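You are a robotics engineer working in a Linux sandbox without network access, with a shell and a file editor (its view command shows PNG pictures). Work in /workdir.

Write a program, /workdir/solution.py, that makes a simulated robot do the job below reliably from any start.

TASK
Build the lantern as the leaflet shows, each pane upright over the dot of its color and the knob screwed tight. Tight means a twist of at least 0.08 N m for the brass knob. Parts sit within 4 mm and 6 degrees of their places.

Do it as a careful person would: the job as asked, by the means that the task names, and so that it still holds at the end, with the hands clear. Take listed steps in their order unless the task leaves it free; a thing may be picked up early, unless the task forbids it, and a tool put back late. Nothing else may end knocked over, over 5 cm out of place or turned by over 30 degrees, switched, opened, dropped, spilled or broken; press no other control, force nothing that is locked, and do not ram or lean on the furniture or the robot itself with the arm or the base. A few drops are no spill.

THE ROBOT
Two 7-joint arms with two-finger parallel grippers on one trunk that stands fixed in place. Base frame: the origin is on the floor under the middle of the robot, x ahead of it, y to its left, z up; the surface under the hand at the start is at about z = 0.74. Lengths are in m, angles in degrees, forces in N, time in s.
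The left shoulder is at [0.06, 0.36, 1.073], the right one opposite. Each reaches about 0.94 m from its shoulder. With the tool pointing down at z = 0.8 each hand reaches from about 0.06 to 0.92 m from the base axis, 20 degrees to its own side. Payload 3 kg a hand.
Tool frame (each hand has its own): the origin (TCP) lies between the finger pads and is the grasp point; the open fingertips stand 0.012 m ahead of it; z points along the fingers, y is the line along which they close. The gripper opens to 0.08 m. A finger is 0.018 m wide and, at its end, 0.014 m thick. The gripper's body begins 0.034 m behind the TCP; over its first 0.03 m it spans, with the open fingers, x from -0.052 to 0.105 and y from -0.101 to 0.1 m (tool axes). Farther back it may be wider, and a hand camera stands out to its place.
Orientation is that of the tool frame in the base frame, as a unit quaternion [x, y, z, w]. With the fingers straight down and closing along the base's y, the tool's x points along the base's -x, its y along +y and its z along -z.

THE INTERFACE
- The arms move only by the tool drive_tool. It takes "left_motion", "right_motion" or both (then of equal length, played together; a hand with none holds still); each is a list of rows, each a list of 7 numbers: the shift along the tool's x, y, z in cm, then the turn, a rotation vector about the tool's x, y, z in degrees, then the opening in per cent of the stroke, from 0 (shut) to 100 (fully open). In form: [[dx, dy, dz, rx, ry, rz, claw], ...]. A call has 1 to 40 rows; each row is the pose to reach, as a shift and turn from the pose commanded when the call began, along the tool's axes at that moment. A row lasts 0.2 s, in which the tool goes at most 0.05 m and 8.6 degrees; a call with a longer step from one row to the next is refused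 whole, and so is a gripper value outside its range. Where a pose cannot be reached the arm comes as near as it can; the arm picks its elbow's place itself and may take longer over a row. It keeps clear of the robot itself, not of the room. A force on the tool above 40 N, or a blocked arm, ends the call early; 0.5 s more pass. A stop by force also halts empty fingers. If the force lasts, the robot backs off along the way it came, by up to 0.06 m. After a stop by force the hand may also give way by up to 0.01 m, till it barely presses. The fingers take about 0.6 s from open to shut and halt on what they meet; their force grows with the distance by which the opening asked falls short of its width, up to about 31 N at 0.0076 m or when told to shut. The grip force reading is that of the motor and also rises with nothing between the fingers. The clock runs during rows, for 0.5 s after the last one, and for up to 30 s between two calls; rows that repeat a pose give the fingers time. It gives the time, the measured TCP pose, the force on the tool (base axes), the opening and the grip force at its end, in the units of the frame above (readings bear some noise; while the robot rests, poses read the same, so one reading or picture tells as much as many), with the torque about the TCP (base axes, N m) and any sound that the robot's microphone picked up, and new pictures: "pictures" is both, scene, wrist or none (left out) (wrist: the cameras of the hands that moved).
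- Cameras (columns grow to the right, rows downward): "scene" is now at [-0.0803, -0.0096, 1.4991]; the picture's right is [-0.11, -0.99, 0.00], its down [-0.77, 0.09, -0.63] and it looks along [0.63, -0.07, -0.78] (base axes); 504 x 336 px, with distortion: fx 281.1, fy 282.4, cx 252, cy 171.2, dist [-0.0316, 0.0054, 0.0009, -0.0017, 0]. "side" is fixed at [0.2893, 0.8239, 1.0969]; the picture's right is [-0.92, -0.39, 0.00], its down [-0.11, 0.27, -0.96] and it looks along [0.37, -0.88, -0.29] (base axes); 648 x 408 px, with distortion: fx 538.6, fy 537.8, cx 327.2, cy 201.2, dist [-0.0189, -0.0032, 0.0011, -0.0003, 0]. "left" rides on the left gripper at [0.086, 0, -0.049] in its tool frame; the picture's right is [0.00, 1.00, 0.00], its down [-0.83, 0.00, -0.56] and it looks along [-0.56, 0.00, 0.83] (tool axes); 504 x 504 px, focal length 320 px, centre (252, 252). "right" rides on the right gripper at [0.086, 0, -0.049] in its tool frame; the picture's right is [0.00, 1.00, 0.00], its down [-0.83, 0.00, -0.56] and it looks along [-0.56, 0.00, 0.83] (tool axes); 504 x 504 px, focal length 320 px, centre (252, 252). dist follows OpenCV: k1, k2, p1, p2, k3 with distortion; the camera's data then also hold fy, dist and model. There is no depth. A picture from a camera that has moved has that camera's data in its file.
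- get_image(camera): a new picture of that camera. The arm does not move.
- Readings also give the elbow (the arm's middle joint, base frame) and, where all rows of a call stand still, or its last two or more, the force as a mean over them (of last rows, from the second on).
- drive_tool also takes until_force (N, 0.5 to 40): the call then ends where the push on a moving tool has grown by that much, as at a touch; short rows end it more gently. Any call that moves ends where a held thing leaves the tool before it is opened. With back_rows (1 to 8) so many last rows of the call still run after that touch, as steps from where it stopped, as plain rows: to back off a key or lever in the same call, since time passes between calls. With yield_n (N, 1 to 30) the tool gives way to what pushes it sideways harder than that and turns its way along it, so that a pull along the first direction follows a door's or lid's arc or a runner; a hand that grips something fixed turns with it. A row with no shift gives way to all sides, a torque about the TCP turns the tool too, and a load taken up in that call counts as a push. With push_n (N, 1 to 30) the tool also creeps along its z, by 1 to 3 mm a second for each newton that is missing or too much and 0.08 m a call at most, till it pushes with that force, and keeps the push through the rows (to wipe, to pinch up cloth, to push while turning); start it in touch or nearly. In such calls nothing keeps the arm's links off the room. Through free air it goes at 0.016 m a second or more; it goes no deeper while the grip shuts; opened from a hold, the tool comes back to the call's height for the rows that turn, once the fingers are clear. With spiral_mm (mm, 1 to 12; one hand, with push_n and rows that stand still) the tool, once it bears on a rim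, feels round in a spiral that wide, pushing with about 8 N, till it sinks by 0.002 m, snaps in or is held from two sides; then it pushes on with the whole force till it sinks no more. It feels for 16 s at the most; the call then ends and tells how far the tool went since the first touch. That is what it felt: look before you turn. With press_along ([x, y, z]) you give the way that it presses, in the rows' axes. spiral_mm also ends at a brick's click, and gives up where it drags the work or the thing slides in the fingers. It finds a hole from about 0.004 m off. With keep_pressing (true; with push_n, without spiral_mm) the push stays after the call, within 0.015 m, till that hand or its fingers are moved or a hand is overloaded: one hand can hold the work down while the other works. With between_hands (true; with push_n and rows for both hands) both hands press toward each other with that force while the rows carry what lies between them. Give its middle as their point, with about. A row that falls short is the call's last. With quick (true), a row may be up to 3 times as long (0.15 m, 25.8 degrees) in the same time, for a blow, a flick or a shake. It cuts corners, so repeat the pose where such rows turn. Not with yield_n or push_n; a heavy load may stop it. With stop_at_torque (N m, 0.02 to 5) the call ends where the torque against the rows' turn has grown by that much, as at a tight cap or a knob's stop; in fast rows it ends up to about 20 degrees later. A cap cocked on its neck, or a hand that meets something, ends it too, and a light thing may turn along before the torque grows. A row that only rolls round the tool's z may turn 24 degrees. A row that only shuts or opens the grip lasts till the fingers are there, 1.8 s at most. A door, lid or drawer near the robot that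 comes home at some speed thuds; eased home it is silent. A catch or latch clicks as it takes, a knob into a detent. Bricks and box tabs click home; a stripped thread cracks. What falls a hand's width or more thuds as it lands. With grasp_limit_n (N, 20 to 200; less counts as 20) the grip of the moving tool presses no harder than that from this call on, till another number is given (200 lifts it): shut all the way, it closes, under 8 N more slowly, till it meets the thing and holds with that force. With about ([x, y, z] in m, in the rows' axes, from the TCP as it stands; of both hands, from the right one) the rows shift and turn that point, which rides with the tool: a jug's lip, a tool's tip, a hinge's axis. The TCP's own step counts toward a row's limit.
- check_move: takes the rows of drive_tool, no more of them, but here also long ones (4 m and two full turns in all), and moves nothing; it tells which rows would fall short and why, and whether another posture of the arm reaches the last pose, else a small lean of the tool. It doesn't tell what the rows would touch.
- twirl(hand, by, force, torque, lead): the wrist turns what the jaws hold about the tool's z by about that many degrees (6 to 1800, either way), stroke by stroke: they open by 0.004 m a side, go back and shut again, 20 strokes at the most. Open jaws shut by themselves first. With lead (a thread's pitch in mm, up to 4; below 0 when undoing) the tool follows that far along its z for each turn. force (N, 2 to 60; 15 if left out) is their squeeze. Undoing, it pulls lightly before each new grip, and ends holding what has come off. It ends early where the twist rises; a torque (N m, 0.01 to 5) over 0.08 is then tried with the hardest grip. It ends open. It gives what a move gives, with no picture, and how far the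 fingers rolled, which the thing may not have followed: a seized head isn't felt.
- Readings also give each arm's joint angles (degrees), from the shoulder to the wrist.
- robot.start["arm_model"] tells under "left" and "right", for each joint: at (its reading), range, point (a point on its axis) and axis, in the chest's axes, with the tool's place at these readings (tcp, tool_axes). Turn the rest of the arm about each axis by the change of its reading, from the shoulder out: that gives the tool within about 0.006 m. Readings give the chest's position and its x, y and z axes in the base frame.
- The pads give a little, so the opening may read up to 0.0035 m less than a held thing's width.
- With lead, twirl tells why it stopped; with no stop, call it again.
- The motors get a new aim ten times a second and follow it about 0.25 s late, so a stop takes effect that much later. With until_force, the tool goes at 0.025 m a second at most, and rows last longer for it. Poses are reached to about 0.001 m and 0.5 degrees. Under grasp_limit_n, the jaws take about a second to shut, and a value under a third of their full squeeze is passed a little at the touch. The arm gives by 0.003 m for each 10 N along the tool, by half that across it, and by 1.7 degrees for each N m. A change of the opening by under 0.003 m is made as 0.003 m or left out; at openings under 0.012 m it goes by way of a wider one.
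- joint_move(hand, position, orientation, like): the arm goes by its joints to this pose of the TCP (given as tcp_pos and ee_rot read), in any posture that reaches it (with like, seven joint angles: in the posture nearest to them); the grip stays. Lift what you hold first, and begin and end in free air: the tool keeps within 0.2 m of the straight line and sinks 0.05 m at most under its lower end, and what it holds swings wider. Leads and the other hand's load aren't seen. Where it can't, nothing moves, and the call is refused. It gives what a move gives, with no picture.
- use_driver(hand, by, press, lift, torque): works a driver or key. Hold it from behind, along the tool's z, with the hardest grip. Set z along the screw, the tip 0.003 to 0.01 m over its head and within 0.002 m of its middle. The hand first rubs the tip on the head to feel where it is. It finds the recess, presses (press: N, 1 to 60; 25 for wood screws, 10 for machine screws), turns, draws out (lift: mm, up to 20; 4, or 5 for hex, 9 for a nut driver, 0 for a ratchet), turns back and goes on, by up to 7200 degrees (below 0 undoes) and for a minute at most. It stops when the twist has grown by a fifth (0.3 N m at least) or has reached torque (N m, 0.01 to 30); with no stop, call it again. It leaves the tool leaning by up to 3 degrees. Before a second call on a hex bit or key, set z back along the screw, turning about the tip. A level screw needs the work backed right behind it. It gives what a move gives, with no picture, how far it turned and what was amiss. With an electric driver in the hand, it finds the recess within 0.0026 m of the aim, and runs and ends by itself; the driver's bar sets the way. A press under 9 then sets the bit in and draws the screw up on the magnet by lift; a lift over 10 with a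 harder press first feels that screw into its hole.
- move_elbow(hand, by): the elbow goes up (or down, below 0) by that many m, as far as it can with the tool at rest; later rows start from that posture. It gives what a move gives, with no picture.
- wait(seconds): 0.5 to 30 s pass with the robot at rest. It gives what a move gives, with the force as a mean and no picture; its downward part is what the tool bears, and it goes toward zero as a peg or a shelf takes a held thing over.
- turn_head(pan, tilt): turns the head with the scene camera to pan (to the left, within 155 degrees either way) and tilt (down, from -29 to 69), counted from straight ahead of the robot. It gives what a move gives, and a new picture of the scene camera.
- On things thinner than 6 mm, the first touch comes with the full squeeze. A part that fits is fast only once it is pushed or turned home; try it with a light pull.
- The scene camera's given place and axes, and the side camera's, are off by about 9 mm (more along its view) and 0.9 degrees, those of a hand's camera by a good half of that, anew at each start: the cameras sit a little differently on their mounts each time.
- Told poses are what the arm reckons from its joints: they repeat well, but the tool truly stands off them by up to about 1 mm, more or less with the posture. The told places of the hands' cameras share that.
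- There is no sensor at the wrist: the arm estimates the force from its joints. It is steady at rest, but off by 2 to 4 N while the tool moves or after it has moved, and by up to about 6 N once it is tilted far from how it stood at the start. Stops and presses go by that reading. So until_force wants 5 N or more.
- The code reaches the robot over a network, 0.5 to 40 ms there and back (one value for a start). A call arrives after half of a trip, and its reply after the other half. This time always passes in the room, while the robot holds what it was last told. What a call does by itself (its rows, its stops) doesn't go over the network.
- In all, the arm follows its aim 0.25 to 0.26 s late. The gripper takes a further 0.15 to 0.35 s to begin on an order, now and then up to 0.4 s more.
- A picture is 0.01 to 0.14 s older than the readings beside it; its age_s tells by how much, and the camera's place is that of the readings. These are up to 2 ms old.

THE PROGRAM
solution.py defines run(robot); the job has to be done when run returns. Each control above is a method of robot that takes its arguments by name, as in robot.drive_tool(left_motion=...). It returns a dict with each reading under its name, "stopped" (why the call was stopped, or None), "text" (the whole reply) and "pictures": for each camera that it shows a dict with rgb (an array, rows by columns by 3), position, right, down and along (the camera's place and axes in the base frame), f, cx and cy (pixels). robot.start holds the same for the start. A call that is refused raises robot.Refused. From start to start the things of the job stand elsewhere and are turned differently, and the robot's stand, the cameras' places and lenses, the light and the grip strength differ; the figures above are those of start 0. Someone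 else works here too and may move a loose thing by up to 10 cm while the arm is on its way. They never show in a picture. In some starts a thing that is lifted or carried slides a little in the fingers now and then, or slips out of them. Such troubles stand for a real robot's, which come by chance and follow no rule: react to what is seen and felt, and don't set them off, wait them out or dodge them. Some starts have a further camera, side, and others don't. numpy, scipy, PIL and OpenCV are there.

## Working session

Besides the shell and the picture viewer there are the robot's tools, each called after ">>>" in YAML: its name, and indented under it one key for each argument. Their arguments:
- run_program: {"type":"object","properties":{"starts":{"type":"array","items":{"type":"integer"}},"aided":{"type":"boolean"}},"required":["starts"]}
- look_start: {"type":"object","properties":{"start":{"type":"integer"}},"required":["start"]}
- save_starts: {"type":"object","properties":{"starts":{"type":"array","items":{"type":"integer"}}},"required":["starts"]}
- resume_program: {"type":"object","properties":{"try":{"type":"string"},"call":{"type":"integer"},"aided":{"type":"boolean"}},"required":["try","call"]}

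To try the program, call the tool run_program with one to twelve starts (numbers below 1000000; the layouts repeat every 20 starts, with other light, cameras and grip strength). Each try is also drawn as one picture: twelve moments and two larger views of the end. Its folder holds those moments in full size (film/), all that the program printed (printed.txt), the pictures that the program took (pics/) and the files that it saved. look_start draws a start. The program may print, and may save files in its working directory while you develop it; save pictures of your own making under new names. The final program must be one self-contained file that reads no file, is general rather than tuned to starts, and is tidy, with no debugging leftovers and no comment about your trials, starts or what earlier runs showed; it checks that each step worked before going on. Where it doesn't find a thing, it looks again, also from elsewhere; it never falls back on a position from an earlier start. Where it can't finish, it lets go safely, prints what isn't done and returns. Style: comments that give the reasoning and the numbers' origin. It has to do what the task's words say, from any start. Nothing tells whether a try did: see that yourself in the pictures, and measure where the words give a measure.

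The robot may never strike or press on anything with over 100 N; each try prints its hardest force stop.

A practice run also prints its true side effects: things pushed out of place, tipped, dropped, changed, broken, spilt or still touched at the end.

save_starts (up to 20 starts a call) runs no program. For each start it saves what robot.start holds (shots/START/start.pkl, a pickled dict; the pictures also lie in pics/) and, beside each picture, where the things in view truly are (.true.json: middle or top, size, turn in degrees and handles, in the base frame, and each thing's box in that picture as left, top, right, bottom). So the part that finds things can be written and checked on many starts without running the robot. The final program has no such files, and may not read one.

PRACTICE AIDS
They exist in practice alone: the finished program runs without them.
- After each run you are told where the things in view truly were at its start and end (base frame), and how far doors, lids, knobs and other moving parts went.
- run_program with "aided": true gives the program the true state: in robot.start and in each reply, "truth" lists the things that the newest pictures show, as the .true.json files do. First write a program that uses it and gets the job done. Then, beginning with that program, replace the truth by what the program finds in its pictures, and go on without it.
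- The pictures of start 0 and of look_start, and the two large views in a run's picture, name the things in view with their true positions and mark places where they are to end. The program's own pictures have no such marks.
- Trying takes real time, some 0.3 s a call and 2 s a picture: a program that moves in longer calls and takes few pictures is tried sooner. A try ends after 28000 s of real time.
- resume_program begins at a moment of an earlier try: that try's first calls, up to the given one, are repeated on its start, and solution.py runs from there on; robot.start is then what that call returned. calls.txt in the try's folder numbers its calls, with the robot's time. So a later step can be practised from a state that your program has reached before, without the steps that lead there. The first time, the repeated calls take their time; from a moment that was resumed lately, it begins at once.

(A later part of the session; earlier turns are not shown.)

```bash
cd /workdir; ls; ls dev runs; cat solution.py | head -80; wc -l dev/*.py; cat dev/build.sh
```

```text
dev
pics
runs
shots
solution.py
start0
summ.py
dev:
build.sh
dbg.py
e1.py
e2.py
e3.py
e4.py
e5.py
e6.py
exlib.py
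meas.py
mont.py
s1_geometry.py
s2_vision.py
s3_arm.py
s4_job.py
see.py
showrec.py
tools.py

runs:
002_start0
003_start0
004_start0
005_start0
006_start1
006_start10
006_start13
006_start17
006_start2
006_start3
006_start5
006_start7
007_start1
008_start0
008_start2
009_start0
010_start0
011_start0
011_start2
import itertools

import cv2
import numpy as np
from scipy.optimize import least_squares
from scipy.spatial import ConvexHull
from scipy.spatial.transform import Rotation

MM = 0.001
DEG = np.pi / 180
TABLE = 0.74                        # height of the table top, from the task


# ----------------------------------------------------------------------------------------------
# Poses are 4 x 4 matrices; a yaw is in degrees about the vertical.
# ----------------------------------------------------------------------------------------------

def nudge(x=0.0, y=0.0, z=0.0, rx=0.0, ry=0.0, rz=0.0):
    """The pose with this shift (m) and this rotation vector (rad)."""
    pose = np.eye(4)
    pose[:3, :3] = Rotation.from_rotvec([rx, ry, rz]).as_matrix()
    pose[:3, 3] = x, y, z
    return pose


def upright(x=0.0, y=0.0, z=0.0, yaw=0.0):
    return nudge(x, y, z, rz=yaw * DEG)


def inverse(pose):
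    return np.linalg.inv(pose)


def between(a, b):
    """The six numbers of the nudge, in a's axes, that leads from a to b."""
    step = inverse(a) @ b
    return np.r_[step[:3, 3], Rotation.from_matrix(step[:3, :3]).as_rotvec()]


def apply(pose, points):
    return np.asarray(points, float) @ pose[:3, :3].T + pose[:3, 3]


def yaw_of(pose):
    return np.arctan2(pose[1, 0], pose[0, 0]) / DEG


def wrap(angle, period=360.0):
    return (angle + period / 2) % period - period / 2


def unit(v):
    return v / (np.linalg.norm(v, axis=-1, keepdims=True) + 1e-12)


# ----------------------------------------------------------------------------------------------
# Models of the parts. Sizes are in mm, measured from calibrated close-ups; the origin of each
# lies in the middle of its underside.
# ----------------------------------------------------------------------------------------------

UP = np.array([0.0, 0.0, 1.0])


def square(z, hx, hy=None, x=0.0, y=0.0):
    hy = hx if hy is None else hy
    return np.array([[x + hx, y - hy, z], [x + hx, y + hy, z], [x - hx, y + hy, z], [x - hx, y - hy, z]])


def circle(z, r, x=0.0, y=0.0, n=36):
    a = np.arange(n) * 2 * np.pi / n
    return np.stack([x + r * np.cos(a), y + r * np.sin(a), np.full(n, z)], 1)


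class Shape:
    """What a camera can see of a part: points along its edges, points on its skin, and the convex
    solids that hide whatever lies behind them."""

    def __init__(self, spacing):
        self.spacing = spacing
        self.edges = np.zeros((0, 14))      # point, direction, the two faces' normals, is a crease, weight
   52 dev/dbg.py
   23 dev/e1.py
   17 dev/e2.py
   14 dev/e3.py
   54 dev/e4.py
   29 dev/e5.py
   18 dev/e6.py
   36 dev/exlib.py
   78 dev/meas.py
   11 dev/mont.py
  242 dev/s1_geometry.py
  366 dev/s2_vision.py
  135 dev/s3_arm.py
  372 dev/s4_job.py
   30 dev/see.py
   15 dev/showrec.py
   31 dev/tools.py
 1523 total
#!/bin/bash
# build.sh [final]
cd /workdir; cat dev/s[0-9]_*.py > solution.py
[ "$1" = final ] || cat dev/dbg.py >> solution.py
python -c "import ast;ast.parse(open('/workdir/solution.py').read())" && wc -l solution.py
```

```bash
cd /workdir/dev; cat s1_geometry.py
```

```text
import itertools

import cv2
import numpy as np
from scipy.optimize import least_squares
from scipy.spatial import ConvexHull
from scipy.spatial.transform import Rotation

MM = 0.001
DEG = np.pi / 180
TABLE = 0.74                        # height of the table top, from the task


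# ----------------------------------------------------------------------------------------------
# Poses are 4 x 4 matrices; a yaw is in degrees about the vertical.
# ----------------------------------------------------------------------------------------------

def nudge(x=0.0, y=0.0, z=0.0, rx=0.0, ry=0.0, rz=0.0):
    """The pose with this shift (m) and this rotation vector (rad)."""
    pose = np.eye(4)
    pose[:3, :3] = Rotation.from_rotvec([rx, ry, rz]).as_matrix()
    pose[:3, 3] = x, y, z
    return pose


def upright(x=0.0, y=0.0, z=0.0, yaw=0.0):
    return nudge(x, y, z, rz=yaw * DEG)


def inverse(pose):
    return np.linalg.inv(pose)


def between(a, b):
    """The six numbers of the nudge, in a's axes, that leads from a to b."""
    step = inverse(a) @ b
    return np.r_[step[:3, 3], Rotation.from_matrix(step[:3, :3]).as_rotvec()]


def apply(pose, points):
    return np.asarray(points, float) @ pose[:3, :3].T + pose[:3, 3]


def yaw_of(pose):
    return np.arctan2(pose[1, 0], pose[0, 0]) / DEG


def wrap(angle, period=360.0):
    return (angle + period / 2) % period - period / 2


def unit(v):
    return v / (np.linalg.norm(v, axis=-1, keepdims=True) + 1e-12)


# ----------------------------------------------------------------------------------------------
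# Models of the parts. Sizes are in mm, measured from calibrated close-ups; the origin of each
# lies in the middle of its underside.
# ----------------------------------------------------------------------------------------------

UP = np.array([0.0, 0.0, 1.0])


def square(z, hx, hy=None, x=0.0, y=0.0):
    hy = hx if hy is None else hy
    return np.array([[x + hx, y - hy, z], [x + hx, y + hy, z], [x - hx, y + hy, z], [x - hx, y - hy, z]])


def circle(z, r, x=0.0, y=0.0, n=36):
    a = np.arange(n) * 2 * np.pi / n
    return np.stack([x + r * np.cos(a), y + r * np.sin(a), np.full(n, z)], 1)


class Shape:
    """What a camera can see of a part: points along its edges, points on its skin, and the convex
    solids that hide whatever lies behind them."""

    def __init__(self, spacing):
        self.spacing = spacing
        self.edges = np.zeros((0, 14))      # point, direction, the two faces' normals, is a crease, weight
        self.skin = np.zeros((0, 6))        # point, normal
        self.solids = []                    # planes (normal, offset) of each convex solid
        self.corners = np.zeros((0, 3))

    def line(self, a, b, normal, other=None, crease=True, arc=False):
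        """The points of a straight edge share their error, so a long edge must not outvote the
        short ones at its ends: each weighs about the same. An arc is a small piece of a ring."""
        a, b = np.asarray(a, float), np.asarray(b, float)
        n = max(1 if arc else 3, int(np.linalg.norm(b - a) / self.spacing))
        points = (a + (b - a) * ((np.arange(n) + 0.5) / n)[:, None]) * MM
        rest = np.r_[unit(b - a), normal, normal if other is None else other, crease, (1.0 if arc else 3.0 * n ** 0.33) / n]
        self.edges = np.vstack([self.edges, np.hstack([points, np.tile(rest, (n, 1))])])

    def mark(self, ring, normal=UP):
        """A closed outline on a face: a hole's rim or a painted dot."""
        for a, b in zip(ring, np.roll(ring, -1, 0)):
            self.line(a, b, normal, arc=len(ring) > 4)

    def solid(self, *rings):
        points = np.vstack(rings) * MM
        self.solids.append(np.unique(ConvexHull(points).equations.round(6), axis=0))
        self.corners = np.vstack([self.corners, points])

    def patch(self, quad, normal):
        a, b, c, d = quad
        steps = [(np.arange(n) + 0.5) / n for n in
                 (max(1, int(np.linalg.norm(p - a) / (3 * self.spacing))) for p in (b, d))]
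        points = [(a + (b - a) * s) * (1 - t) + (d + (c - d) * s) * t for s in steps[0] for t in steps[1]]
        self.skin = np.vstack([self.skin, np.hstack([np.array(points) * MM, np.tile(normal, (len(points), 1))])])

    def loft(self, *rings, top=True):
        """A convex solid through these level rings, from the bottom up. The sides of a round one
        show an edge only where they turn away from the camera."""
        self.solid(*rings)
        n = len(rings[0])
        sides = [unit(np.cross(np.roll(lo, -1, 0) - lo, hi - lo)) for lo, hi in zip(rings, rings[1:])]
        faces = [np.tile(-UP, (n, 1))] + sides + [np.tile(UP, (n, 1))]
        for k, ring in enumerate(rings):
            for i in range(n):
                j = (i + 1) % n
                if faces[k][i] @ faces[k + 1][i] < 0.999:
                    self.line(ring[i], ring[j], faces[k][i], faces[k + 1][i], arc=n > 4)
                if k < len(sides):
                    self.line(ring[i], rings[k + 1][i], sides[k][i - 1], sides[k][i], crease=n == 4)
                    self.patch([ring[i], ring[j], rings[k + 1][j], rings[k + 1][i]], sides[k][i])
        if top:
            self.patch(rings[-1][::n // 4], UP)
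        return self


SOCKET = 46.3           # the posts' sockets, from the base's middle along each of its axes
DOT = 60.0              # the coloured dots, likewise
BASE_TOP, POST_TOP, PANE_TOP, FRAME_TOP = 24.0, 125.0, 98.0, 18.0
SIDES = np.array([[1, 0], [0, 1], [-1, 0], [0, -1]])


def base_shape():
    shape = Shape(3.0).loft(square(0, 68), square(BASE_TOP, 68))
    shape.mark(circle(BASE_TOP, 23.4))
    for x, y in SIDES:
        shape.mark(square(BASE_TOP, 9.2, x=SOCKET * (x - y), y=SOCKET * (x + y)))
        shape.mark(circle(BASE_TOP, 5.5, DOT * x, DOT * y, n=16))
    return shape


def frame_shape():
    shape = Shape(3.0)
    outer, inner = square(0, 64), square(0, 33)
    lid = FRAME_TOP * UP
    for i, out in enumerate(np.c_[SIDES, np.zeros(4)]):
        j, before = (i + 1) % 4, np.cross(out, UP)
        rail = np.array([outer[i], outer[j], inner[j], inner[i]])
        shape.solid(rail, rail + lid)
        shape.patch(rail + lid, UP)
        shape.line(outer[i], outer[i] + lid, out, before)
        for ring, normal in ((outer, out), (inner, -out)):
            shape.line(ring[i], ring[j], normal, -UP)
            shape.line(ring[i] + lid, ring[j] + lid, normal, UP)
    return shape


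def post_shape():
    """Chamfered at both ends; grooves 4.2 wide and 5 deep run down its +x and +y faces."""
    shape = Shape(2.0).loft(square(0, 7), square(3, 9), square(122, 9), square(POST_TOP, 7))
    for out, across in ((np.eye(3)[0], np.eye(3)[1]), (np.eye(3)[1], np.eye(3)[0])):
        floor = 4 * out + POST_TOP * UP
        shape.line(floor - 2.1 * across, floor + 2.1 * across, UP)
        for lip in (2.1 * across, -2.1 * across):
            shape.line(9 * out + lip + 3 * UP, 9 * out + lip + 122 * UP, out)
            shape.line(floor + lip, floor + lip + 3 * out, UP)
    return shape


def pane_shape():
    """It spans its x axis; the two lower corners are clipped."""
    return Shape(1.5).loft(square(0, 38.5, 1.5), square(4, 41, 1.5), square(PANE_TOP, 41, 1.5))


def roof_shape():
    """A chamfered spigot that drops into the frame, the pyramid, the chimney and the stud."""
    shape = Shape(2.5).loft(square(8, 50), square(10, 50), square(33, 18), top=False)
    shape.loft(square(33, 15), square(52.5, 15))
    shape.solid(square(0, 30), square(8, 32.5))
    shape.solid(circle(52.5, 3, n=8), circle(62, 3, n=8))
    return shape


def cup_shape():
    """The rim is chamfered inside. Only what lies under that chamfer hides anything."""
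    shape = Shape(2.0).loft(circle(0, 21.5), circle(2, 23), circle(20, 23))
    shape.mark(circle(20, 21))
    throat = circle(18, 19.5)
    for a, b in zip(throat, np.roll(throat, -1, 0)):
        shape.line(a, b, -unit((a + b) * [1, 1, 0]), arc=True)
    shape.solids = []
    shape.solid(circle(0, 21.5), circle(2, 23), circle(18, 23))
    return shape


def light_shape():
    shape = Shape(2.0).loft(circle(0, 19), circle(27.5, 19))
    shape.solid(circle(27.5, 2, n=8), circle(34, 4.5, n=8), circle(46, 1, n=8))
    return shape


def knob_shape():
    shape = Shape(2.0).loft(circle(0, 9.5), circle(11, 7.2), top=False)
    return shape.loft(circle(11, 9), circle(15.5, 13), circle(26, 13), circle(30, 8), circle(31, 3))


def block_shape(hx, hy, height):
    return Shape(3.0).loft(square(0, hx, hy), square(height, hx, hy))


def leaflet_shape():
    """A board of 420 x 300 that leans back by 30 degrees; its origin lies under its front edge."""
    foot, head = square(3, 2, 210, x=1), square(264, 2, 210, x=152)
    shape, normal = Shape(6.0), np.array([-np.cos(30 * DEG), 0, 0.5])
    face = np.array([foot[2], foot[3], head[3], head[2]])
    shape.solid(foot, head, square(0, 2, 210, x=193))
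    shape.mark(face, normal)
    shape.patch(face, normal)
    return shape


def finger_shape(width):
    """Both fingers in the tool's axes, a millimetre too large, so that their outline is never
    taken for an edge of a part."""
    shape, gap = Shape(3.0), width / MM / 2 + 0.3
    for side in (1, -1):
        shape.solid(square(13, 10, 7.6, y=side * (gap + 7.6)), square(-45, 13, 17, y=side * (gap + 17)))
    return shape


class Thing:
    def __init__(self, name, shape, colours=(), pose=None):
        self.name, self.shape, self.colours = name, shape, colours
        self.pose = upright(z=TABLE) if pose is None else pose

    @property
    def at(self):
        return self.pose[:3, 3]
```

```bash
cd /workdir/dev; cat s2_vision.py
```

```text
# ----------------------------------------------------------------------------------------------
# Seeing: a model is laid over a picture and moved till its edges lie on the picture's edges.
# ----------------------------------------------------------------------------------------------

# Each colour is a line in the plane (log red/green, log green/blue), counted from the table's own
# colour, which cancels the light and the white balance: its two ends and its width, as measured on
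# the parts from shade to highlight. A pane's line runs from its pale glass to its printed picture.
COLOURS = {
    "dark wood": (0.24, 0.18, 0.32, 0.31, 0.04), "light wood": (0.20, 0.32, 0.30, 0.48, 0.035),
    "copper": (0.38, 0.33, 0.58, 0.55, 0.05), "brass": (0.19, 0.55, 0.33, 1.30, 0.07),
    "white": (0.045, 0.08, 0.07, 0.125, 0.028), "paper": (0.045, 0.06, 0.06, 0.10, 0.025),
    "red": (0.30, 0.08, 0.95, 0.07, 0.06), "yellow": (0.11, 0.33, 0.21, 1.12, 0.045),
    "green": (-0.08, 0.18, -0.54, 0.51, 0.05), "blue": (-0.03, -0.10, -0.34, -0.48, 0.04)}
PANE_COLOURS = ("red", "yellow", "green", "blue")


def sample(image, uv):
    """The image's values at the pixel places uv (any shape, the last axis column and row)."""
    flat = np.asarray(uv, np.float32).reshape(-1, 2)
    rows = np.pad(flat, ((0, 1024 - len(flat) % 1024), (0, 0))).reshape(-1, 1024, 2)
    values = cv2.remap(image, rows, None, cv2.INTER_LINEAR).reshape(-1, *image.shape[2:])
    return values[:len(flat)].reshape(*uv.shape[:-1], *image.shape[2:])


class Camera:
    """What is learnt about a hand's camera. All its views share it, so a later calibration also
    improves the pictures taken before it."""

    def __init__(self):
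        self.mount = np.eye(4)      # the correction of the told pose
        self.grey = None            # the table's place in the colour plane


class View:
    """A picture of a hand's camera, taken with the tool at `tool` and its fingers `width` apart."""

    def __init__(self, picture, camera, tool, width):
        self.told = np.eye(4)
        axes = np.stack([picture["right"], picture["down"], picture["along"]], 1)
        self.told[:3, :3] = Rotation.from_matrix(axes).as_matrix()
        self.told[:3, 3] = picture["position"]
        self.camera = camera
        self.f, self.centre = picture["f"], np.array([picture["cx"], picture["cy"]]) - 0.5
        self.rgb = np.asarray(picture["rgb"], np.float32)
        self.size = np.array(self.rgb.shape[1::-1])
        self.fingers = Thing("fingers", finger_shape(width), pose=tool)
        self.cache = {}

    @property
    def pose(self):
        return self.told @ self.camera.mount

    def project(self, points):
        local = (points - self.pose[:3, 3]) @ self.pose[:3, :3]
        return local[..., :2] / np.maximum(local[..., 2:], 1e-3) * self.f + self.centre

    def inside(self, uv, margin=4):
        return ((uv > margin) & (uv < self.size - 1 - margin)).all(-1)

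    def sees(self, points, things):
        """Which points lie in the picture with no thing and no finger in front of them."""
        seen = self.inside(self.project(points))
        for thing in [self.fingers, *things]:
            index = np.flatnonzero(seen)
            back = inverse(thing.pose)
            start, eye = apply(back, points[index]), apply(back, self.pose[:3, 3])
            for planes in thing.shape.solids:
                # Clip each line of sight to the solid, shrunk so that it does not hide its own skin.
                near = start @ planes[:, :3].T + planes[:, 3] + 0.15 * MM
                far = eye @ planes[:, :3].T + planes[:, 3] + 0.15 * MM
                cut = near / np.where(near == far, 1e-12, near - far)
                enter = np.where(near > 0, np.where(far > 0, 2.0, cut), 0.0).max(1)
                leave = np.where((near <= 0) & (far > 0), cut, 1.0).min(1)
                seen[index[enter < leave]] = False
        return seen

    def edges_of(self, things, scene):
        """The points, directions and weights of the things' edges that this camera can see."""
        points, directions, weights = [], [], []
        for thing in things:
            edges = thing.shape.edges
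            sight = unit(apply(inverse(thing.pose), self.pose[:3, 3]) - edges[:, :3])
            first, second = (sight * edges[:, 6:9]).sum(1) > 0.03, (sight * edges[:, 9:12]).sum(1) > 0.03
            edges = edges[np.where(edges[:, 12] > 0, first | second, first != second)]
            points.append(apply(thing.pose, edges[:, :3]))
            directions.append(edges[:, 3:6] @ thing.pose[:3, :3].T)
            weights.append(edges[:, 13])
        points, directions, weights = np.vstack(points), np.vstack(directions), np.concatenate(weights)
        seen = self.sees(points, {*things, *scene})
        return points[seen], directions[seen], weights[seen]

    def skin_of(self, thing, scene):
        """The pixels of the thing's skin that this camera can see."""
        skin = thing.shape.skin
        sight = unit(apply(inverse(thing.pose), self.pose[:3, 3]) - skin[:, :3])
        points = apply(thing.pose, skin[(sight * skin[:, 3:]).sum(1) > 0.15, :3])
        return self.project(points[self.sees(points, {thing, *scene})])

    def across(self, points, directions):
        """The edge points' pixels, and the unit vectors across the edges there."""
        uv = self.project(points)
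        along = unit(self.project(points + directions * MM) - uv)
        return uv, np.stack([-along[..., 1], along[..., 0]], -1)

    def slopes(self):
        """The colour gradients in units of this picture's own grain. The square root evens out
        the contrast between dark and bright parts."""
        if "slopes" not in self.cache:
            image = cv2.GaussianBlur(np.sqrt(self.rgb + 10), (0, 0), 0.5)
            gx, gy = cv2.Scharr(image, -1, 1, 0), cv2.Scharr(image, -1, 0, 1)
            grain = max(np.median(np.linalg.norm(gx, axis=2)), 1.5)
            self.cache["slopes"] = gx / grain, gy / grain
        return self.cache["slopes"]

    def nearest_edges(self, uv, normals, reach):
        """For each point, how far across (pixels) the best edge within reach lies, and its strength
        between 0 and 1."""
        steps = np.arange(-reach - 1, reach + 1.01, 0.5)
        line = uv[:, None] + steps[:, None] * normals[:, None]
        along = np.stack([normals[:, 1], -normals[:, 0]], 1)[:, None]
        gx, gy = (sum(sample(g, line + k * along) for k in (-1, 0, 1)) / 3 for g in self.slopes())
        slope = np.linalg.norm(gx * normals[:, None, :1] + gy * normals[:, None, 1:], axis=2)
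        before, here, after = slope[:, :-4], slope[:, 2:-2], slope[:, 4:]
        peak = (here >= slope[:, 1:-3]) & (here > slope[:, 3:-1])
        strength = peak * here ** 2 / (here ** 2 + 4.0 ** 2)
        best = np.argmax(strength * here ** 0.25 * np.exp(-0.5 * (steps[2:-2] / reach) ** 2), 1)
        before, here, after, strength = (a[np.arange(len(uv)), best] for a in (before, here, after, strength))
        shift = 0.5 * (before - after) / np.minimum(before - 2 * here + after, -1e-6)
        return steps[2:-2][best] + np.clip(shift, -0.6, 0.6), strength

    def edge_field(self, blur):
        """Per pixel, the edge direction as a double-angle vector whose length saturates at 1."""
        if blur not in self.cache:
            gx, gy = self.slopes()
            xx, yy, xy = (gx * gx).sum(2), (gy * gy).sum(2), (gx * gy).sum(2)
            field = np.dstack([xx - yy, 2 * xy]) / (xx + yy + 5.0 ** 2)[..., None]
            self.cache[blur] = cv2.GaussianBlur(field, (0, 0), blur)
        return self.cache[blur]

    def tints(self):
        """Each pixel's place in the colour plane."""
        if "tints" not in self.cache:
            self.cache["tints"] = -np.diff(np.log(cv2.GaussianBlur(self.rgb, (0, 0), 0.8) + 8), axis=2)
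        return self.cache["tints"]

    def learn_grey(self):
        """In a wide view, the table is the coolest large surface."""
        uv = self.project(np.mgrid[0.25:0.8:0.008, -0.6:0.6:0.008, TABLE:TABLE:1j].reshape(3, -1).T)
        below = sample(cv2.GaussianBlur(self.tints(), (0, 0), 2), uv[self.inside(uv)])
        warmth = below.sum(1)
        self.camera.grey = np.median(below[warmth < np.percentile(warmth, 25) + 0.03], 0)

    def likeness(self, colours, uv):
        """How well the pixels uv match the best of these colours, from 0 to 1."""
        tints, best = sample(self.tints(), uv) - self.camera.grey, 0.0
        for colour in colours:
            *ends, width = COLOURS[colour]
            offset, span = tints - ends[:2], np.subtract(ends[2:], ends[:2])
            offset = offset - np.clip(offset @ span / (span @ span), 0, 1)[..., None] * span
            best = np.maximum(best, np.exp(-0.5 * (offset ** 2).sum(-1) / width ** 2))
        return best


def move_together(things, change):
    for thing in things:
        thing.pose = change @ thing.pose


def fit(things, views, scene, spread, reaches=(3, 2, 1.5), about=None):
    """Move the things as one body till their edges lie on those in the views (Gauss-Newton with
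    robust weights). spread is how far each of the six freedoms of the pose `about` (else the first
    thing's) may be off; 0 holds it. Gives the share of the visible edges found within a pixel."""
    body = origin = things[0].pose if about is None else about
    spread = np.asarray(spread, float)
    found = 0.0
    for reach in reaches:
        matches = []
        for view in views:
            points, directions, weights = view.edges_of(things, scene)
            if len(points) >= 5:
                uv, normals = view.across(points, directions)
                offset, strength = view.nearest_edges(uv, normals, reach)
                matches.append((view, apply(inverse(body), points), normals, uv + offset[:, None] * normals, strength, weights))
        if not matches:
            return 0.0
        strength, weights = (np.concatenate([match[k] for match in matches]) for k in (4, 5))
        for _ in range(4):
            rows, misses = [], []
            for view, local, normals, target, _, _ in matches:
                to_camera = inverse(view.pose) @ body
                seen = apply(to_camera, local)
                misses.append(((target - view.project(apply(body, local))) * normals).sum(1))
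                slope = np.c_[normals, -(normals * seen[:, :2]).sum(1) / seen[:, 2]] * view.f / seen[:, 2:]
                slope = slope @ to_camera[:3, :3]
                rows.append(np.hstack([slope, np.cross(local, slope)]))
            rows, miss = np.vstack(rows) * spread, np.concatenate(misses)
            weight = weights * strength / (1 + (miss / (0.3 * reach)) ** 2) ** 2
            gone = between(origin, body) / np.where(spread > 0, spread, np.inf)
            step = np.linalg.solve(rows.T * weight @ rows + np.eye(6), rows.T @ (weight * miss) - gone)
            moved = body @ nudge(*step * spread)
            move_together(things, moved @ inverse(body))
            body = moved
        found = float(np.average((np.abs(miss) < 1.0) & (strength > 0.3), weights=weights))
    return found


def search(things, views, scene, changes, blur, about=None):
    """Try all these changes (rows of six, in the axes of `about`) and keep the one under which the
    things' edges meet the most edges in the views. Gives that score."""
    origin = things[0].pose if about is None else about
    changes = np.asarray(changes, float)
    turns = origin[:3, :3] @ Rotation.from_rotvec(changes[:, 3:]).as_matrix()
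    places = apply(origin, changes[:, :3])
    total, count = np.zeros(len(changes)), 0
    for view in views:
        points, directions, weights = view.edges_of(things, scene)
        if len(points) < 10:
            continue
        keep = np.searchsorted(np.cumsum(weights), (np.arange(160) + 0.5) / 160 * weights.sum())
        local, heading = apply(inverse(origin), points[keep]), directions[keep] @ origin[:3, :3]
        uv, normals = view.across(local @ turns.transpose(0, 2, 1) + places[:, None], heading @ turns.transpose(0, 2, 1))
        field = sample(view.edge_field(blur), uv)
        nx, ny = normals[..., 0], normals[..., 1]
        total += (field[..., 0] * (nx * nx - ny * ny) + field[..., 1] * 2 * nx * ny).mean(1) * weights.sum()
        count += weights.sum()
    if not count:
        return 0.0
    move_together(things, origin @ nudge(*changes[np.argmax(total)]) @ inverse(origin))
    return total.max() / count


def grid(**ranges):
    """All changes with each named freedom (x, y, z, rx, ry, rz) within (half range, step)."""
    axes = [np.arange(-round(ranges[k][0] / ranges[k][1]), round(ranges[k][0] / ranges[k][1]) + 1) * ranges[k][1]
            if k in ranges else [0.0] for k in ("x", "y", "z", "rx", "ry", "rz")]
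    return np.array(list(itertools.product(*axes)))


def colour_share(things, views, scene, colours=None):
    """The share of the things' visible skin that has their colour (or these colours)."""
    matches = [view.likeness(colours or thing.colours, view.skin_of(thing, scene)) > 0.25
               for view in views for thing in things]
    matches = np.concatenate(matches)
    return float(matches.mean()) if len(matches) >= 3 else 0.0


def level_at(thing):
    """A level pose at the thing's place: the axes in which it slides and turns on the table."""
    return upright(*apply(thing.pose, thing.shape.corners).mean(0)[:2], TABLE)


ON_TABLE = np.array([5 * MM, 5 * MM, 0, 0, 0, 5 * DEG])

# A plan of all the table that the arms reach, and a good way beyond.
CELL = 4 * MM
PLAN = np.moveaxis(np.indices((240, 400)), 0, -1) * CELL + [0.10, -0.80]


def colour_plan(views, colours, height):
    """How well each cell of the plan, taken at this height over the table, shows these colours."""
    size = PLAN.shape[:2]
    points = np.dstack([PLAN, np.full(size, TABLE + height)])
    total, views_here = np.zeros(size), np.full(size, 0.3)
    for view in views:
        seen = view.sees(points.reshape(-1, 3), []).reshape(size)
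        total[seen] += view.likeness(colours, view.project(points[seen]))
        views_here += seen
    return (total / views_here).astype(np.float32)


def mean_under(plan, points, yaw):
    """For each cell, the plan's mean under these points, set down there and turned by yaw."""
    index = np.round(apply(upright(yaw=yaw), points)[:, :2] / CELL).astype(int)
    half = np.abs(index).max()
    kernel = np.zeros((2 * half + 1,) * 2, np.float32)
    np.add.at(kernel, tuple((index + half).T), 1 / len(points))
    return cv2.filter2D(plan, -1, kernel, borderType=cv2.BORDER_CONSTANT)


def likely_places(things, views, scene, yaws, count=6):
    """Poses for level_at(things[0]) at which the things' bodies fill up with their colours, and the
    table round them does not. Each layer of 20 mm is looked up at its own height."""
    skin = apply(inverse(level_at(things[0])), np.vstack([apply(t.pose, t.shape.skin[:, :3]) for t in things]))
    layers = (skin[:, 2] // 0.02).clip(0)
    colours = {colour for thing in things for colour in thing.colours}
    plans = {layer: colour_plan(views, colours, skin[layers == layer, 2].mean()) for layer in np.unique(layers)}
    around = np.mgrid[-0.2:0.2:CELL, -0.2:0.2:CELL, 0:1].reshape(3, -1).T
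    walls = ConvexHull(skin[:, :2]).equations
    ring = around[np.abs((around[:, :2] @ walls[:, :2].T + walls[:, 2]).max(1) - 15 * MM) < 6 * MM]
    scores = np.array([sum(mean_under(plan, skin[layers == layer], yaw) * np.mean(layers == layer) for layer, plan in plans.items())
                       - mean_under(plans[min(plans)], ring, yaw) for yaw in yaws])
    for other in scene:
        # No two things stand in the same spot.
        outline = np.round((apply(other.pose, other.shape.corners)[:, :2] - PLAN[0, 0]) / CELL).astype(np.int32)
        scores *= cv2.fillConvexPoly(np.ones(PLAN.shape[:2], np.uint8), cv2.convexHull(outline[:, ::-1].copy()), 0)
    best = scores.max()
    for _ in range(count):
        k, i, j = np.unravel_index(np.argmax(scores), scores.shape)
        if scores[k, i, j] < max(0.1, 0.4 * best):
            return
        yield upright(*PLAN[i, j], TABLE, yaws[k])
        scores[max(0, k - 1):k + 2, max(0, i - 4):i + 5, max(0, j - 4):j + 5] = 0


def locate(things, views, scene, yaws, height=0.0):
    """Look for the things, as one body, anywhere on the table and turned by any of these yaws, and
    leave them at the best place. height is how far the cameras may be off along their view. Gives
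    the quality: the share of edges found times the share of skin of the right colour."""
    others = [thing for thing in scene if thing not in things]
    origin, start = level_at(things[0]), [thing.pose for thing in things]
    turn = (10 * DEG, 2.5 * DEG) if len(yaws) > 1 else (0, 1)
    best, best_poses = 0.0, start
    for place in list(likely_places(things, views, others, yaws)):
        for thing, pose in zip(things, start):
            thing.pose = place @ inverse(origin) @ pose
        search(things, views, others, grid(x=(15 * MM, 3 * MM), y=(15 * MM, 3 * MM), rz=turn), 1.8, level_at(things[0]))
        spread = ON_TABLE * [1, 1, 0, 0, 0, len(yaws) > 1] + [0, 0, height, 0, 0, 0]
        quality = fit(things, views, others, spread, (4, 3, 2, 1.5), level_at(things[0]))
        quality *= colour_share(things, views, [*others, *things])
        if quality > best:
            best, best_poses = quality, [thing.pose for thing in things]
    for thing, pose in zip(things, best_poses):
        thing.pose = pose
    return best


def locate_leaflet(leaflet, views, scene, behind):
    """The wall may have the paper's colour too, so look for the board's foot, at an x over `behind`:
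    a strip of paper 420 mm long, with bare table before it and beyond both its ends."""
    paper, yaws = colour_plan(views, leaflet.colours, 5 * MM), range(-30, 31, 3)
    strip = np.mgrid[0.004:0.03:CELL, -0.208:0.209:CELL, 0:1].reshape(3, -1).T
    end = strip[np.abs(strip[:, 1]) < 15 * MM]
    ends = np.vstack([end + [0, 0.235, 0], end - [0, 0.235, 0]])
    scores = np.array([mean_under(paper, strip, yaw) - mean_under(paper, strip * [-1, 1, 1], yaw)
                       - mean_under(paper, ends, yaw) for yaw in yaws])
    k, i, j = np.unravel_index(np.argmax(scores * (PLAN[..., 0] > behind)), scores.shape)
    leaflet.pose = upright(*PLAN[i, j], TABLE, yaws[k])
    search([leaflet], views, scene, grid(x=(6 * MM, 3 * MM), y=(36 * MM, 3 * MM), rz=(3 * DEG, 1 * DEG)), 1.8)
    return fit([leaflet], views, scene, ON_TABLE, (4, 3, 2))


def calibrate(base, views, scene):
    """Find how this hand's camera truly sits, from views of the base: only the right mount makes
    the base stand level on the table, at one and the same place, in all of them. Gives the
    largest disagreement that is left (m)."""
    top, sightings = nudge(z=BASE_TOP * MM), []
    for view in views:
        copy = Thing(base.name, base.shape, base.colours, base.pose)
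        search([copy], [view], scene, grid(x=(0.024, 0.003), y=(0.024, 0.003), z=(0.018, 0.006)), 2.5)
        if fit([copy], [view], scene, np.repeat([0.01, 1.5 * DEG], 3), (5, 3, 2, 1.5), copy.pose @ top) < 0.6:
            return np.inf
        sightings.append(inverse(view.pose) @ copy.pose @ top)

    def misfit(x):
        stands = upright(x[0], x[1], TABLE, x[2]) @ top
        # The arm is off by about 0.7 mm; a picture tells a tilt to 0.35 and a turn to 0.12 degrees.
        rows = [between(stands, view.told @ nudge(*x[3:]) @ seen) / np.r_[[0.7 * MM] * 3, np.array([0.35, 0.35, 0.12]) * DEG]
                for view, seen in zip(views, sightings)]
        return np.concatenate(rows + [x[3:] / np.repeat([8 * MM, 0.6 * DEG], 3)])

    x = least_squares(misfit, [*base.at[:2], yaw_of(base.pose), 0, 0, 0, 0, 0, 0], x_scale="jac").x
    left = np.abs(misfit(x)[:-6].reshape(-1, 6)[:, :3]).max() * 0.7 * MM
    views[0].camera.mount, base.pose = nudge(*x[3:]), upright(x[0], x[1], TABLE, x[2])
    return left
```

```bash
cd /workdir/dev; cat s3_arm.py; cat dbg.py; cat see.py
```

```text
# ----------------------------------------------------------------------------------------------
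# Moving
# ----------------------------------------------------------------------------------------------

# About where a hand's camera is, in the tool's axes (from the task): good for aiming it.
CAMERA = nudge(0.086, 0, -0.049) @ nudge(ry=-34 * DEG) @ nudge(rz=90 * DEG)

# The arm takes up its aim in whole millimetres and half degrees, along and about the base's axes.
NOTCH = np.repeat([1 * MM, 0.5 * DEG], 3)


def hand_pose(x=0.0, y=0.0, z=0.0, yaw=0.0, pitch=0.0):
    """The tool pointing down. At yaw 0 its camera is on the robot's side and looks ahead; a
    positive pitch tips the fingers away from the camera's side."""
    return upright(x, y, z, yaw) @ nudge(ry=(180 - pitch) * DEG)


def raised(pose, by):
    return nudge(z=by) @ pose


def at_height(pose, z):
    return raised(pose, z - pose[2, 3])


def clearance(pose, opening, points):
    """The least distance between these points and the hand, taken as boxes in the tool's axes that
    reach up without end, so that it holds for the way down too."""
    gap = opening / 2 / MM
    boxes = np.array([  # x from, x to, y from, y to, z of the underside; from the task's figures
        [-9, 9, gap, gap + 14, 12], [-9, 9, -gap - 14, -gap, 12],           # fingertips
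        [-12, 12, gap, gap + 27, -10], [-12, 12, -gap - 27, -gap, -10],     # fingers
        [-34, 34, -104, 104, -34], [-52, 52, -104, 104, -60],               # body
        [0, 110, -25, 25, -34], [-90, 110, -104, 104, -135]]) * MM          # camera, wrist
    x, y, z = apply(inverse(pose), points).T[:, :, None]
    outside = np.stack([np.maximum(boxes[:, 0] - x, x - boxes[:, 1]), np.maximum(boxes[:, 2] - y, y - boxes[:, 3]), z - boxes[:, 4]])
    return (np.linalg.norm(outside.clip(0), axis=0) + outside.max(0).clip(max=0)).min()


class Arm:
    def __init__(self, robot, name):
        self.robot, self.name = robot, name
        self.side = 1 if name == "left" else -1
        self.shoulder = np.array([0.06, 0.36 * self.side, 1.073])
        self.camera = Camera()
        self.claw = 100.0           # the opening last asked for, in per cent
        self.held = None            # the part between the fingers ...
        self.hold = None            # ... and its pose in the tool's axes
        self.note(robot.start)

    def note(self, reply):
        self.pose = np.eye(4)
        self.pose[:3, :3] = Rotation.from_quat(reply[self.name + "_ee_rot"]).as_matrix()
        self.pose[:3, 3] = reply[self.name + "_tcp_pos"]
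        self.width = reply[self.name + "_grip_width"]
        if self.held:
            self.held.pose = self.pose @ self.hold
        return reply

    def middle_yaw(self, pose):
        """The yaw at which the last joint is in the middle of its range, with the tool there."""
        x, y = pose[:2, 3] - self.shoulder[:2]
        return np.arctan2(y, x) / DEG - 45 * self.side

    def roll(self, pose):
        """The last joint's angle for this pose; its range is 164 degrees either way."""
        return wrap(np.arctan2(-pose[0, 1], pose[1, 1]) / DEG - self.middle_yaw(pose))

    def spare_reach(self, pose):
        """By the arm's model the wrist lies 0.207 m behind the TCP and 0.088 m aside, toward the
        shoulder, and gets 0.719 m from the shoulder with the elbow at its straightest."""
        out = apply(pose, [0, 0, -0.207]) - self.shoulder
        along = out @ pose[:3, 2]
        return 0.719 - np.hypot(along, np.sqrt(out @ out - along ** 2) - 0.088)

    def within_reach(self, pose):
        """The pose, drawn toward the shoulder if need be: good enough to take a picture from."""
        inward = unit(self.shoulder[:2] - pose[:2, 3])
        while self.spare_reach(pose) < 15 * MM:
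            pose = nudge(*inward * 5 * MM) @ pose
        return pose

    def path(self, start, end, shares):
        """Poses along the straight line. The yaw goes the way round that the last joint allows."""
        yaws = [self.middle_yaw(pose) + self.roll(pose) for pose in (start, end)]
        first, last = (upright(yaw=-yaw) @ nudge(*-pose[:3, 3]) @ pose for yaw, pose in zip(yaws, (start, end)))
        return [upright(*(start[:3, 3] * (1 - s) + end[:3, 3] * s), yaws[0] * (1 - s) + yaws[1] * s)
                @ first @ nudge(*between(first, last) * s) for s in shares]

    def drive(self, poses, **options):
        """Go through these poses. Gives the reason if the robot stopped short."""
        for k in range(0, len(poses), 20):      # 20 rows turn by under 180 degrees
            origin = poses[k - 1] if k else self.pose
            rows = [[*(between(origin, pose) * np.repeat([100, 1 / DEG], 3)).tolist(), self.claw] for pose in poses[k:k + 20]]
            stopped = self.note(self.robot.drive_tool(**{self.name + "_motion": rows}, **options))["stopped"]
            if stopped:
                return stopped
        return None

    def notched(self, target, extra=((0,) * 6,)):
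        """Poses near the target, one for each extra step, that lie whole notches from this one.
        The arm makes such a step truly; any other it rounds in a way that cannot be foreseen."""
        here, turned = nudge(*self.pose[:3, 3]), nudge(*-self.pose[:3, 3]) @ self.pose
        step = np.round(between(here, target @ inverse(turned)) / NOTCH) * NOTCH
        return [here @ nudge(*(step + more)) @ turned for more in extra]

    def move(self, target):
        """A straight move that starts and ends softly. Its fastest row is 1.5 times its mean one,
        and a row may go 0.05 m and 8.6 degrees."""
        target = self.notched(target)[0]
        probe = self.path(self.pose, target, [0, 0.1])
        step = between(*probe) * 10
        count = int(max(np.linalg.norm(step[:3]) / 0.028, np.linalg.norm(step[3:]) / DEG / 5.2)) + 2
        shares = np.arange(1, count + 1) / count
        return self.drive(self.path(self.pose, target, shares ** 2 * (3 - 2 * shares)))

    def feel(self, target, step=2 * MM, force=7.0):
        """A slow move that ends at a touch; says whether it did. The force reading is up to 4 N off."""
        target = self.notched(target)[0]
        count = int(np.linalg.norm(target[:3, 3] - self.pose[:3, 3]) / step) + 1
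        return bool(self.drive(self.path(self.pose, target, np.arange(1, count + 1) / count), until_force=force))

    def set_fingers(self, opening):
        self.claw = float(np.clip(opening / 0.08 * 100, 0, 100))
        self.drive([self.pose] * 3)

    def look(self):
        """A picture, once the arm has settled."""
        self.note(self.robot.wait(seconds=0.5))
        view = View(self.robot.get_image(camera=self.name)["pictures"][self.name], self.camera, self.pose, self.width)
        if self.camera.grey is None:
            view.learn_grey()
        return view


# ---- development only: log and record
import pickle as _pk, traceback as _tb
_LOG=[]; _REC=[]; _JOB=[None]; _T=[0.0]
def _log(*a): _LOG.append('%6.1f #%d '%(_T[0],len(_REC)-1)+' '.join(str(x) for x in a))
def _f(v,n=1): return '['+' '.join('%.*f'%(n,x) for x in v)+']'
def _six(b): return _f(b[:3]*1000)+_f(b[3:]/DEG,2)
def _wrap(owner,name,after,before=None):
    fn=owner[name] if isinstance(owner,dict) else getattr(owner,name)
    def w(*a,**k):
        pre=before(*a,**k) if before else None
        r=fn(*a,**k); after(r,pre,*a,**k); return r
    if isinstance(owner,dict): owner[name]=w
    else: setattr(owner,name,w)
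def _snap():
    j=_JOB[0]
    if _REC and j: _REC[-1]['scene']=[(t.name,t.pose.copy()) for t in j.scene]; _REC[-1]['mount']=[a.camera.mount for a in j.arms if a.name==_REC[-1]['h']][0]
def _note(r,pre,arm,reply):
    _T[0]=reply['t']; arm.reply=reply
_wrap(Arm,'note',_note)
def _look(v,pre,arm):
    _REC.append(dict(h=arm.name,told=v.told,tool=arm.pose,f=v.f,jpg=cv2.imencode('.png',v.rgb[...,::-1].astype(np.uint8))[1],width=arm.width,grey=arm.camera.grey,mount=arm.camera.mount,
        before=[(t.name,t.pose.copy()) for t in _JOB[0].scene],held=arm.held and arm.held.name,t=_T[0]))
    _REC[-1]['open']=True
_wrap(Arm,'look',_look)
def _predrive(arm,*a,**k):
    if _REC and _REC[-1].pop('open',False): _snap()
def _drive(r,pre,arm,poses,**k):
    e=between(poses[-1],arm.pose)
    if r or np.abs(e[:3]).max()>.0025 or k: _log(' ',arm.name,'feel' if k else 'MOVE',(r or '').split('; the comm')[0].replace('the force on the tool changed by as much as was asked','touch')[:150],'err',_six(e),'F',arm.reply[arm.name+'_contact_force'],'w',arm.width,
        ('%s z %.1f'%(arm.held.name,(arm.held.at[2]-_JOB[0].base.at[2])*1000)) if arm.held else '')
    snd=[l for l in arm.reply['text'].split('\n') if 'sound' in l.lower() or 'heard' in l.lower()]
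    if snd: _log('  SOUND',snd)
_wrap(Arm,'drive',_drive,_predrive)
_wrap(Arm,'set_fingers',lambda r,p,arm,o:_log('  fingers',o,arm.width,arm.reply[arm.name+'_gripper_force']) if o==0 else None)
_wrap(globals(),'fit',lambda r,p,th,*a,**k:_log('    fit',th[0].name,len(th),'%.2f'%r,_six(between(p,th[0].pose))) if not _QUIET else None,lambda th,*a,**k:th[0].pose)
_QUIET=[]
_wrap(globals(),'locate',lambda r,p,th,*a,**k:(_QUIET.pop(),_log('  locate',th[0].name,'%.2f'%r,_f(th[0].at,3),'%.0f'%yaw_of(th[0].pose))),lambda *a,**k:_QUIET.append(1))
_wrap(globals(),'calibrate',lambda r,p,b,v,s:(_QUIET.pop(),_log('calibrate %.1f'%(r*1000),_six(between(np.eye(4),v[0].camera.mount)))),lambda *a,**k:_QUIET.append(1))
_wrap(Job,'track',lambda r,p,j,g,v:_log('   track',g[0].name,r,'colour %.2f'%colour_share(g,v,j.scene),_six(between(p,g[0].pose))),lambda j,g,v:g[0].pose)
_wrap(Job,'turn_post',lambda r,p,*a:_log('   turn_post',r))
_wrap(Job,'take',lambda r,p,j,arm,part,grip:_log(' took',r,_six(between(np.eye(4),grip@arm.hold)) if r else ''),lambda j,arm,part,grip:_log('TAKE',part.name,arm.name,'roll %.0f'%arm.roll(part.pose@grip),_f(part.at,3)))
_wrap(Job,'check_hold',lambda r,p,j,arm,v:_log('   hold',r,_six(between(p,arm.hold)),'w',arm.width),lambda j,arm,v:arm.hold)
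_wrap(Job,'goal_of',lambda r,p,j,part,seat,view=None:_log('   goal off nominal',_six(between(j.base.pose@seat,r)),'part off goal',_six(between(r,part.pose))) if view else None)
_wrap(Job,'put',lambda r,p,j,arm,seat:_log(' PUT',p.name,_six(between(j.base.pose@seat,p.pose))),lambda j,arm,seat:arm.held)
_wrap(Job,'__init__',lambda r,p,j,robot:_JOB.__setitem__(0,j))
_run=run
def run(robot):
    try: _run(robot)
    except Exception: print(_tb.format_exc()[-900:])
    _snap(); open('log.txt','w').write('\n'.join(_LOG)+'\n'); _pk.dump(_REC,open('rec.pkl','wb'))
# see.py RUN cols size idx[:names][:b][:n]...   overlays of recorded views (b: poses before the fit, n: no overlay)
exec(open('/workdir/dev/tools.py').read())
SH={'base':base_shape(),'top frame':frame_shape(),'roof':roof_shape(),'cup':cup_shape(),'tea light':light_shape(),'knob':knob_shape(),'post':post_shape(),'post block':block_shape(100,30,20),'pane block':block_shape(55,80,18),'leaflet':leaflet_shape()}
PS=pane_shape()
def load(run): return pickle.load(open(glob.glob(f'/workdir/runs/{run}*/rec.pkl')[0] if not os.path.isdir(f'/workdir/runs/{run}') else f'/workdir/runs/{run}/rec.pkl','rb'))
def view_of(r,key='scene'):
    c=Camera(); c.mount=r['mount']; c.grey=r['grey']; T=r['told']
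    v=View(dict(right=T[:3,0],down=T[:3,1],along=T[:3,2],position=T[:3,3],f=r['f'],cx=252,cy=252,rgb=cv2.imdecode(r['jpg'],1)[...,::-1]),c,r['tool'],r['width'])
    return v,[Thing(n,SH.get(n,PS),(),p) for n,p in r.get(key,r['before'])]
if __name__=='__main__':
    rec=load(sys.argv[1]); ims=[]
    for a in sys.argv[4:]:
        a=a.split(':'); v,sc=view_of(rec[int(a[0])],'before' if 'b' in a[2:] else 'scene')
        size=int(sys.argv[3])
        if len(a)>1 and a[1][:1].isdigit():
            x0,y0,w=map(int,a[1].split(',')); k=size/w
            o=cv2.resize(v.rgb[y0:y0+w,x0:x0+w,::-1].astype(np.uint8),(size,size),interpolation=cv2.INTER_CUBIC)
            if 'n' not in a[2:]:
                for u in (v.project(v.edges_of(sc,sc)[0])-[x0,y0]+.5)*k-.5: cv2.circle(o,(int(round(u[0])),int(round(u[1]))),1,(0,255,0),-1)
        else:
            th=[t for t in sc if len(a)<2 or not a[1] or any(n in t.name for n in a[1].split('+'))]
            o=overlay(v,th,sc,size,len(a)>1 and bool(a[1])) if 'n' not in a[2:] else cv2.resize(v.rgb[...,::-1].astype(np.uint8),(size,size))
        ims.append(label(o,a[0]))
    sheet(ims,int(sys.argv[2]))
def crop(run,i,x0,y0,w,key='scene',size=500,gain=1.3,h=None):
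    v,sc=view_of(load(run)[i],key or 'scene'); k=size/w
    o=cv2.resize(np.clip(v.rgb[y0:y0+w,x0:x0+w,::-1]*gain,0,255).astype(np.uint8),(size,size),interpolation=cv2.INTER_CUBIC)
    if key:
        for u in (v.project(v.edges_of(sc,sc)[0])-[x0,y0]+.5)*k-.5: cv2.circle(o,(int(round(u[0])),int(round(u[1]))),1,(0,0,255),-1)
    return label(o,run[-7:]+' %d %s'%(i,key))
```

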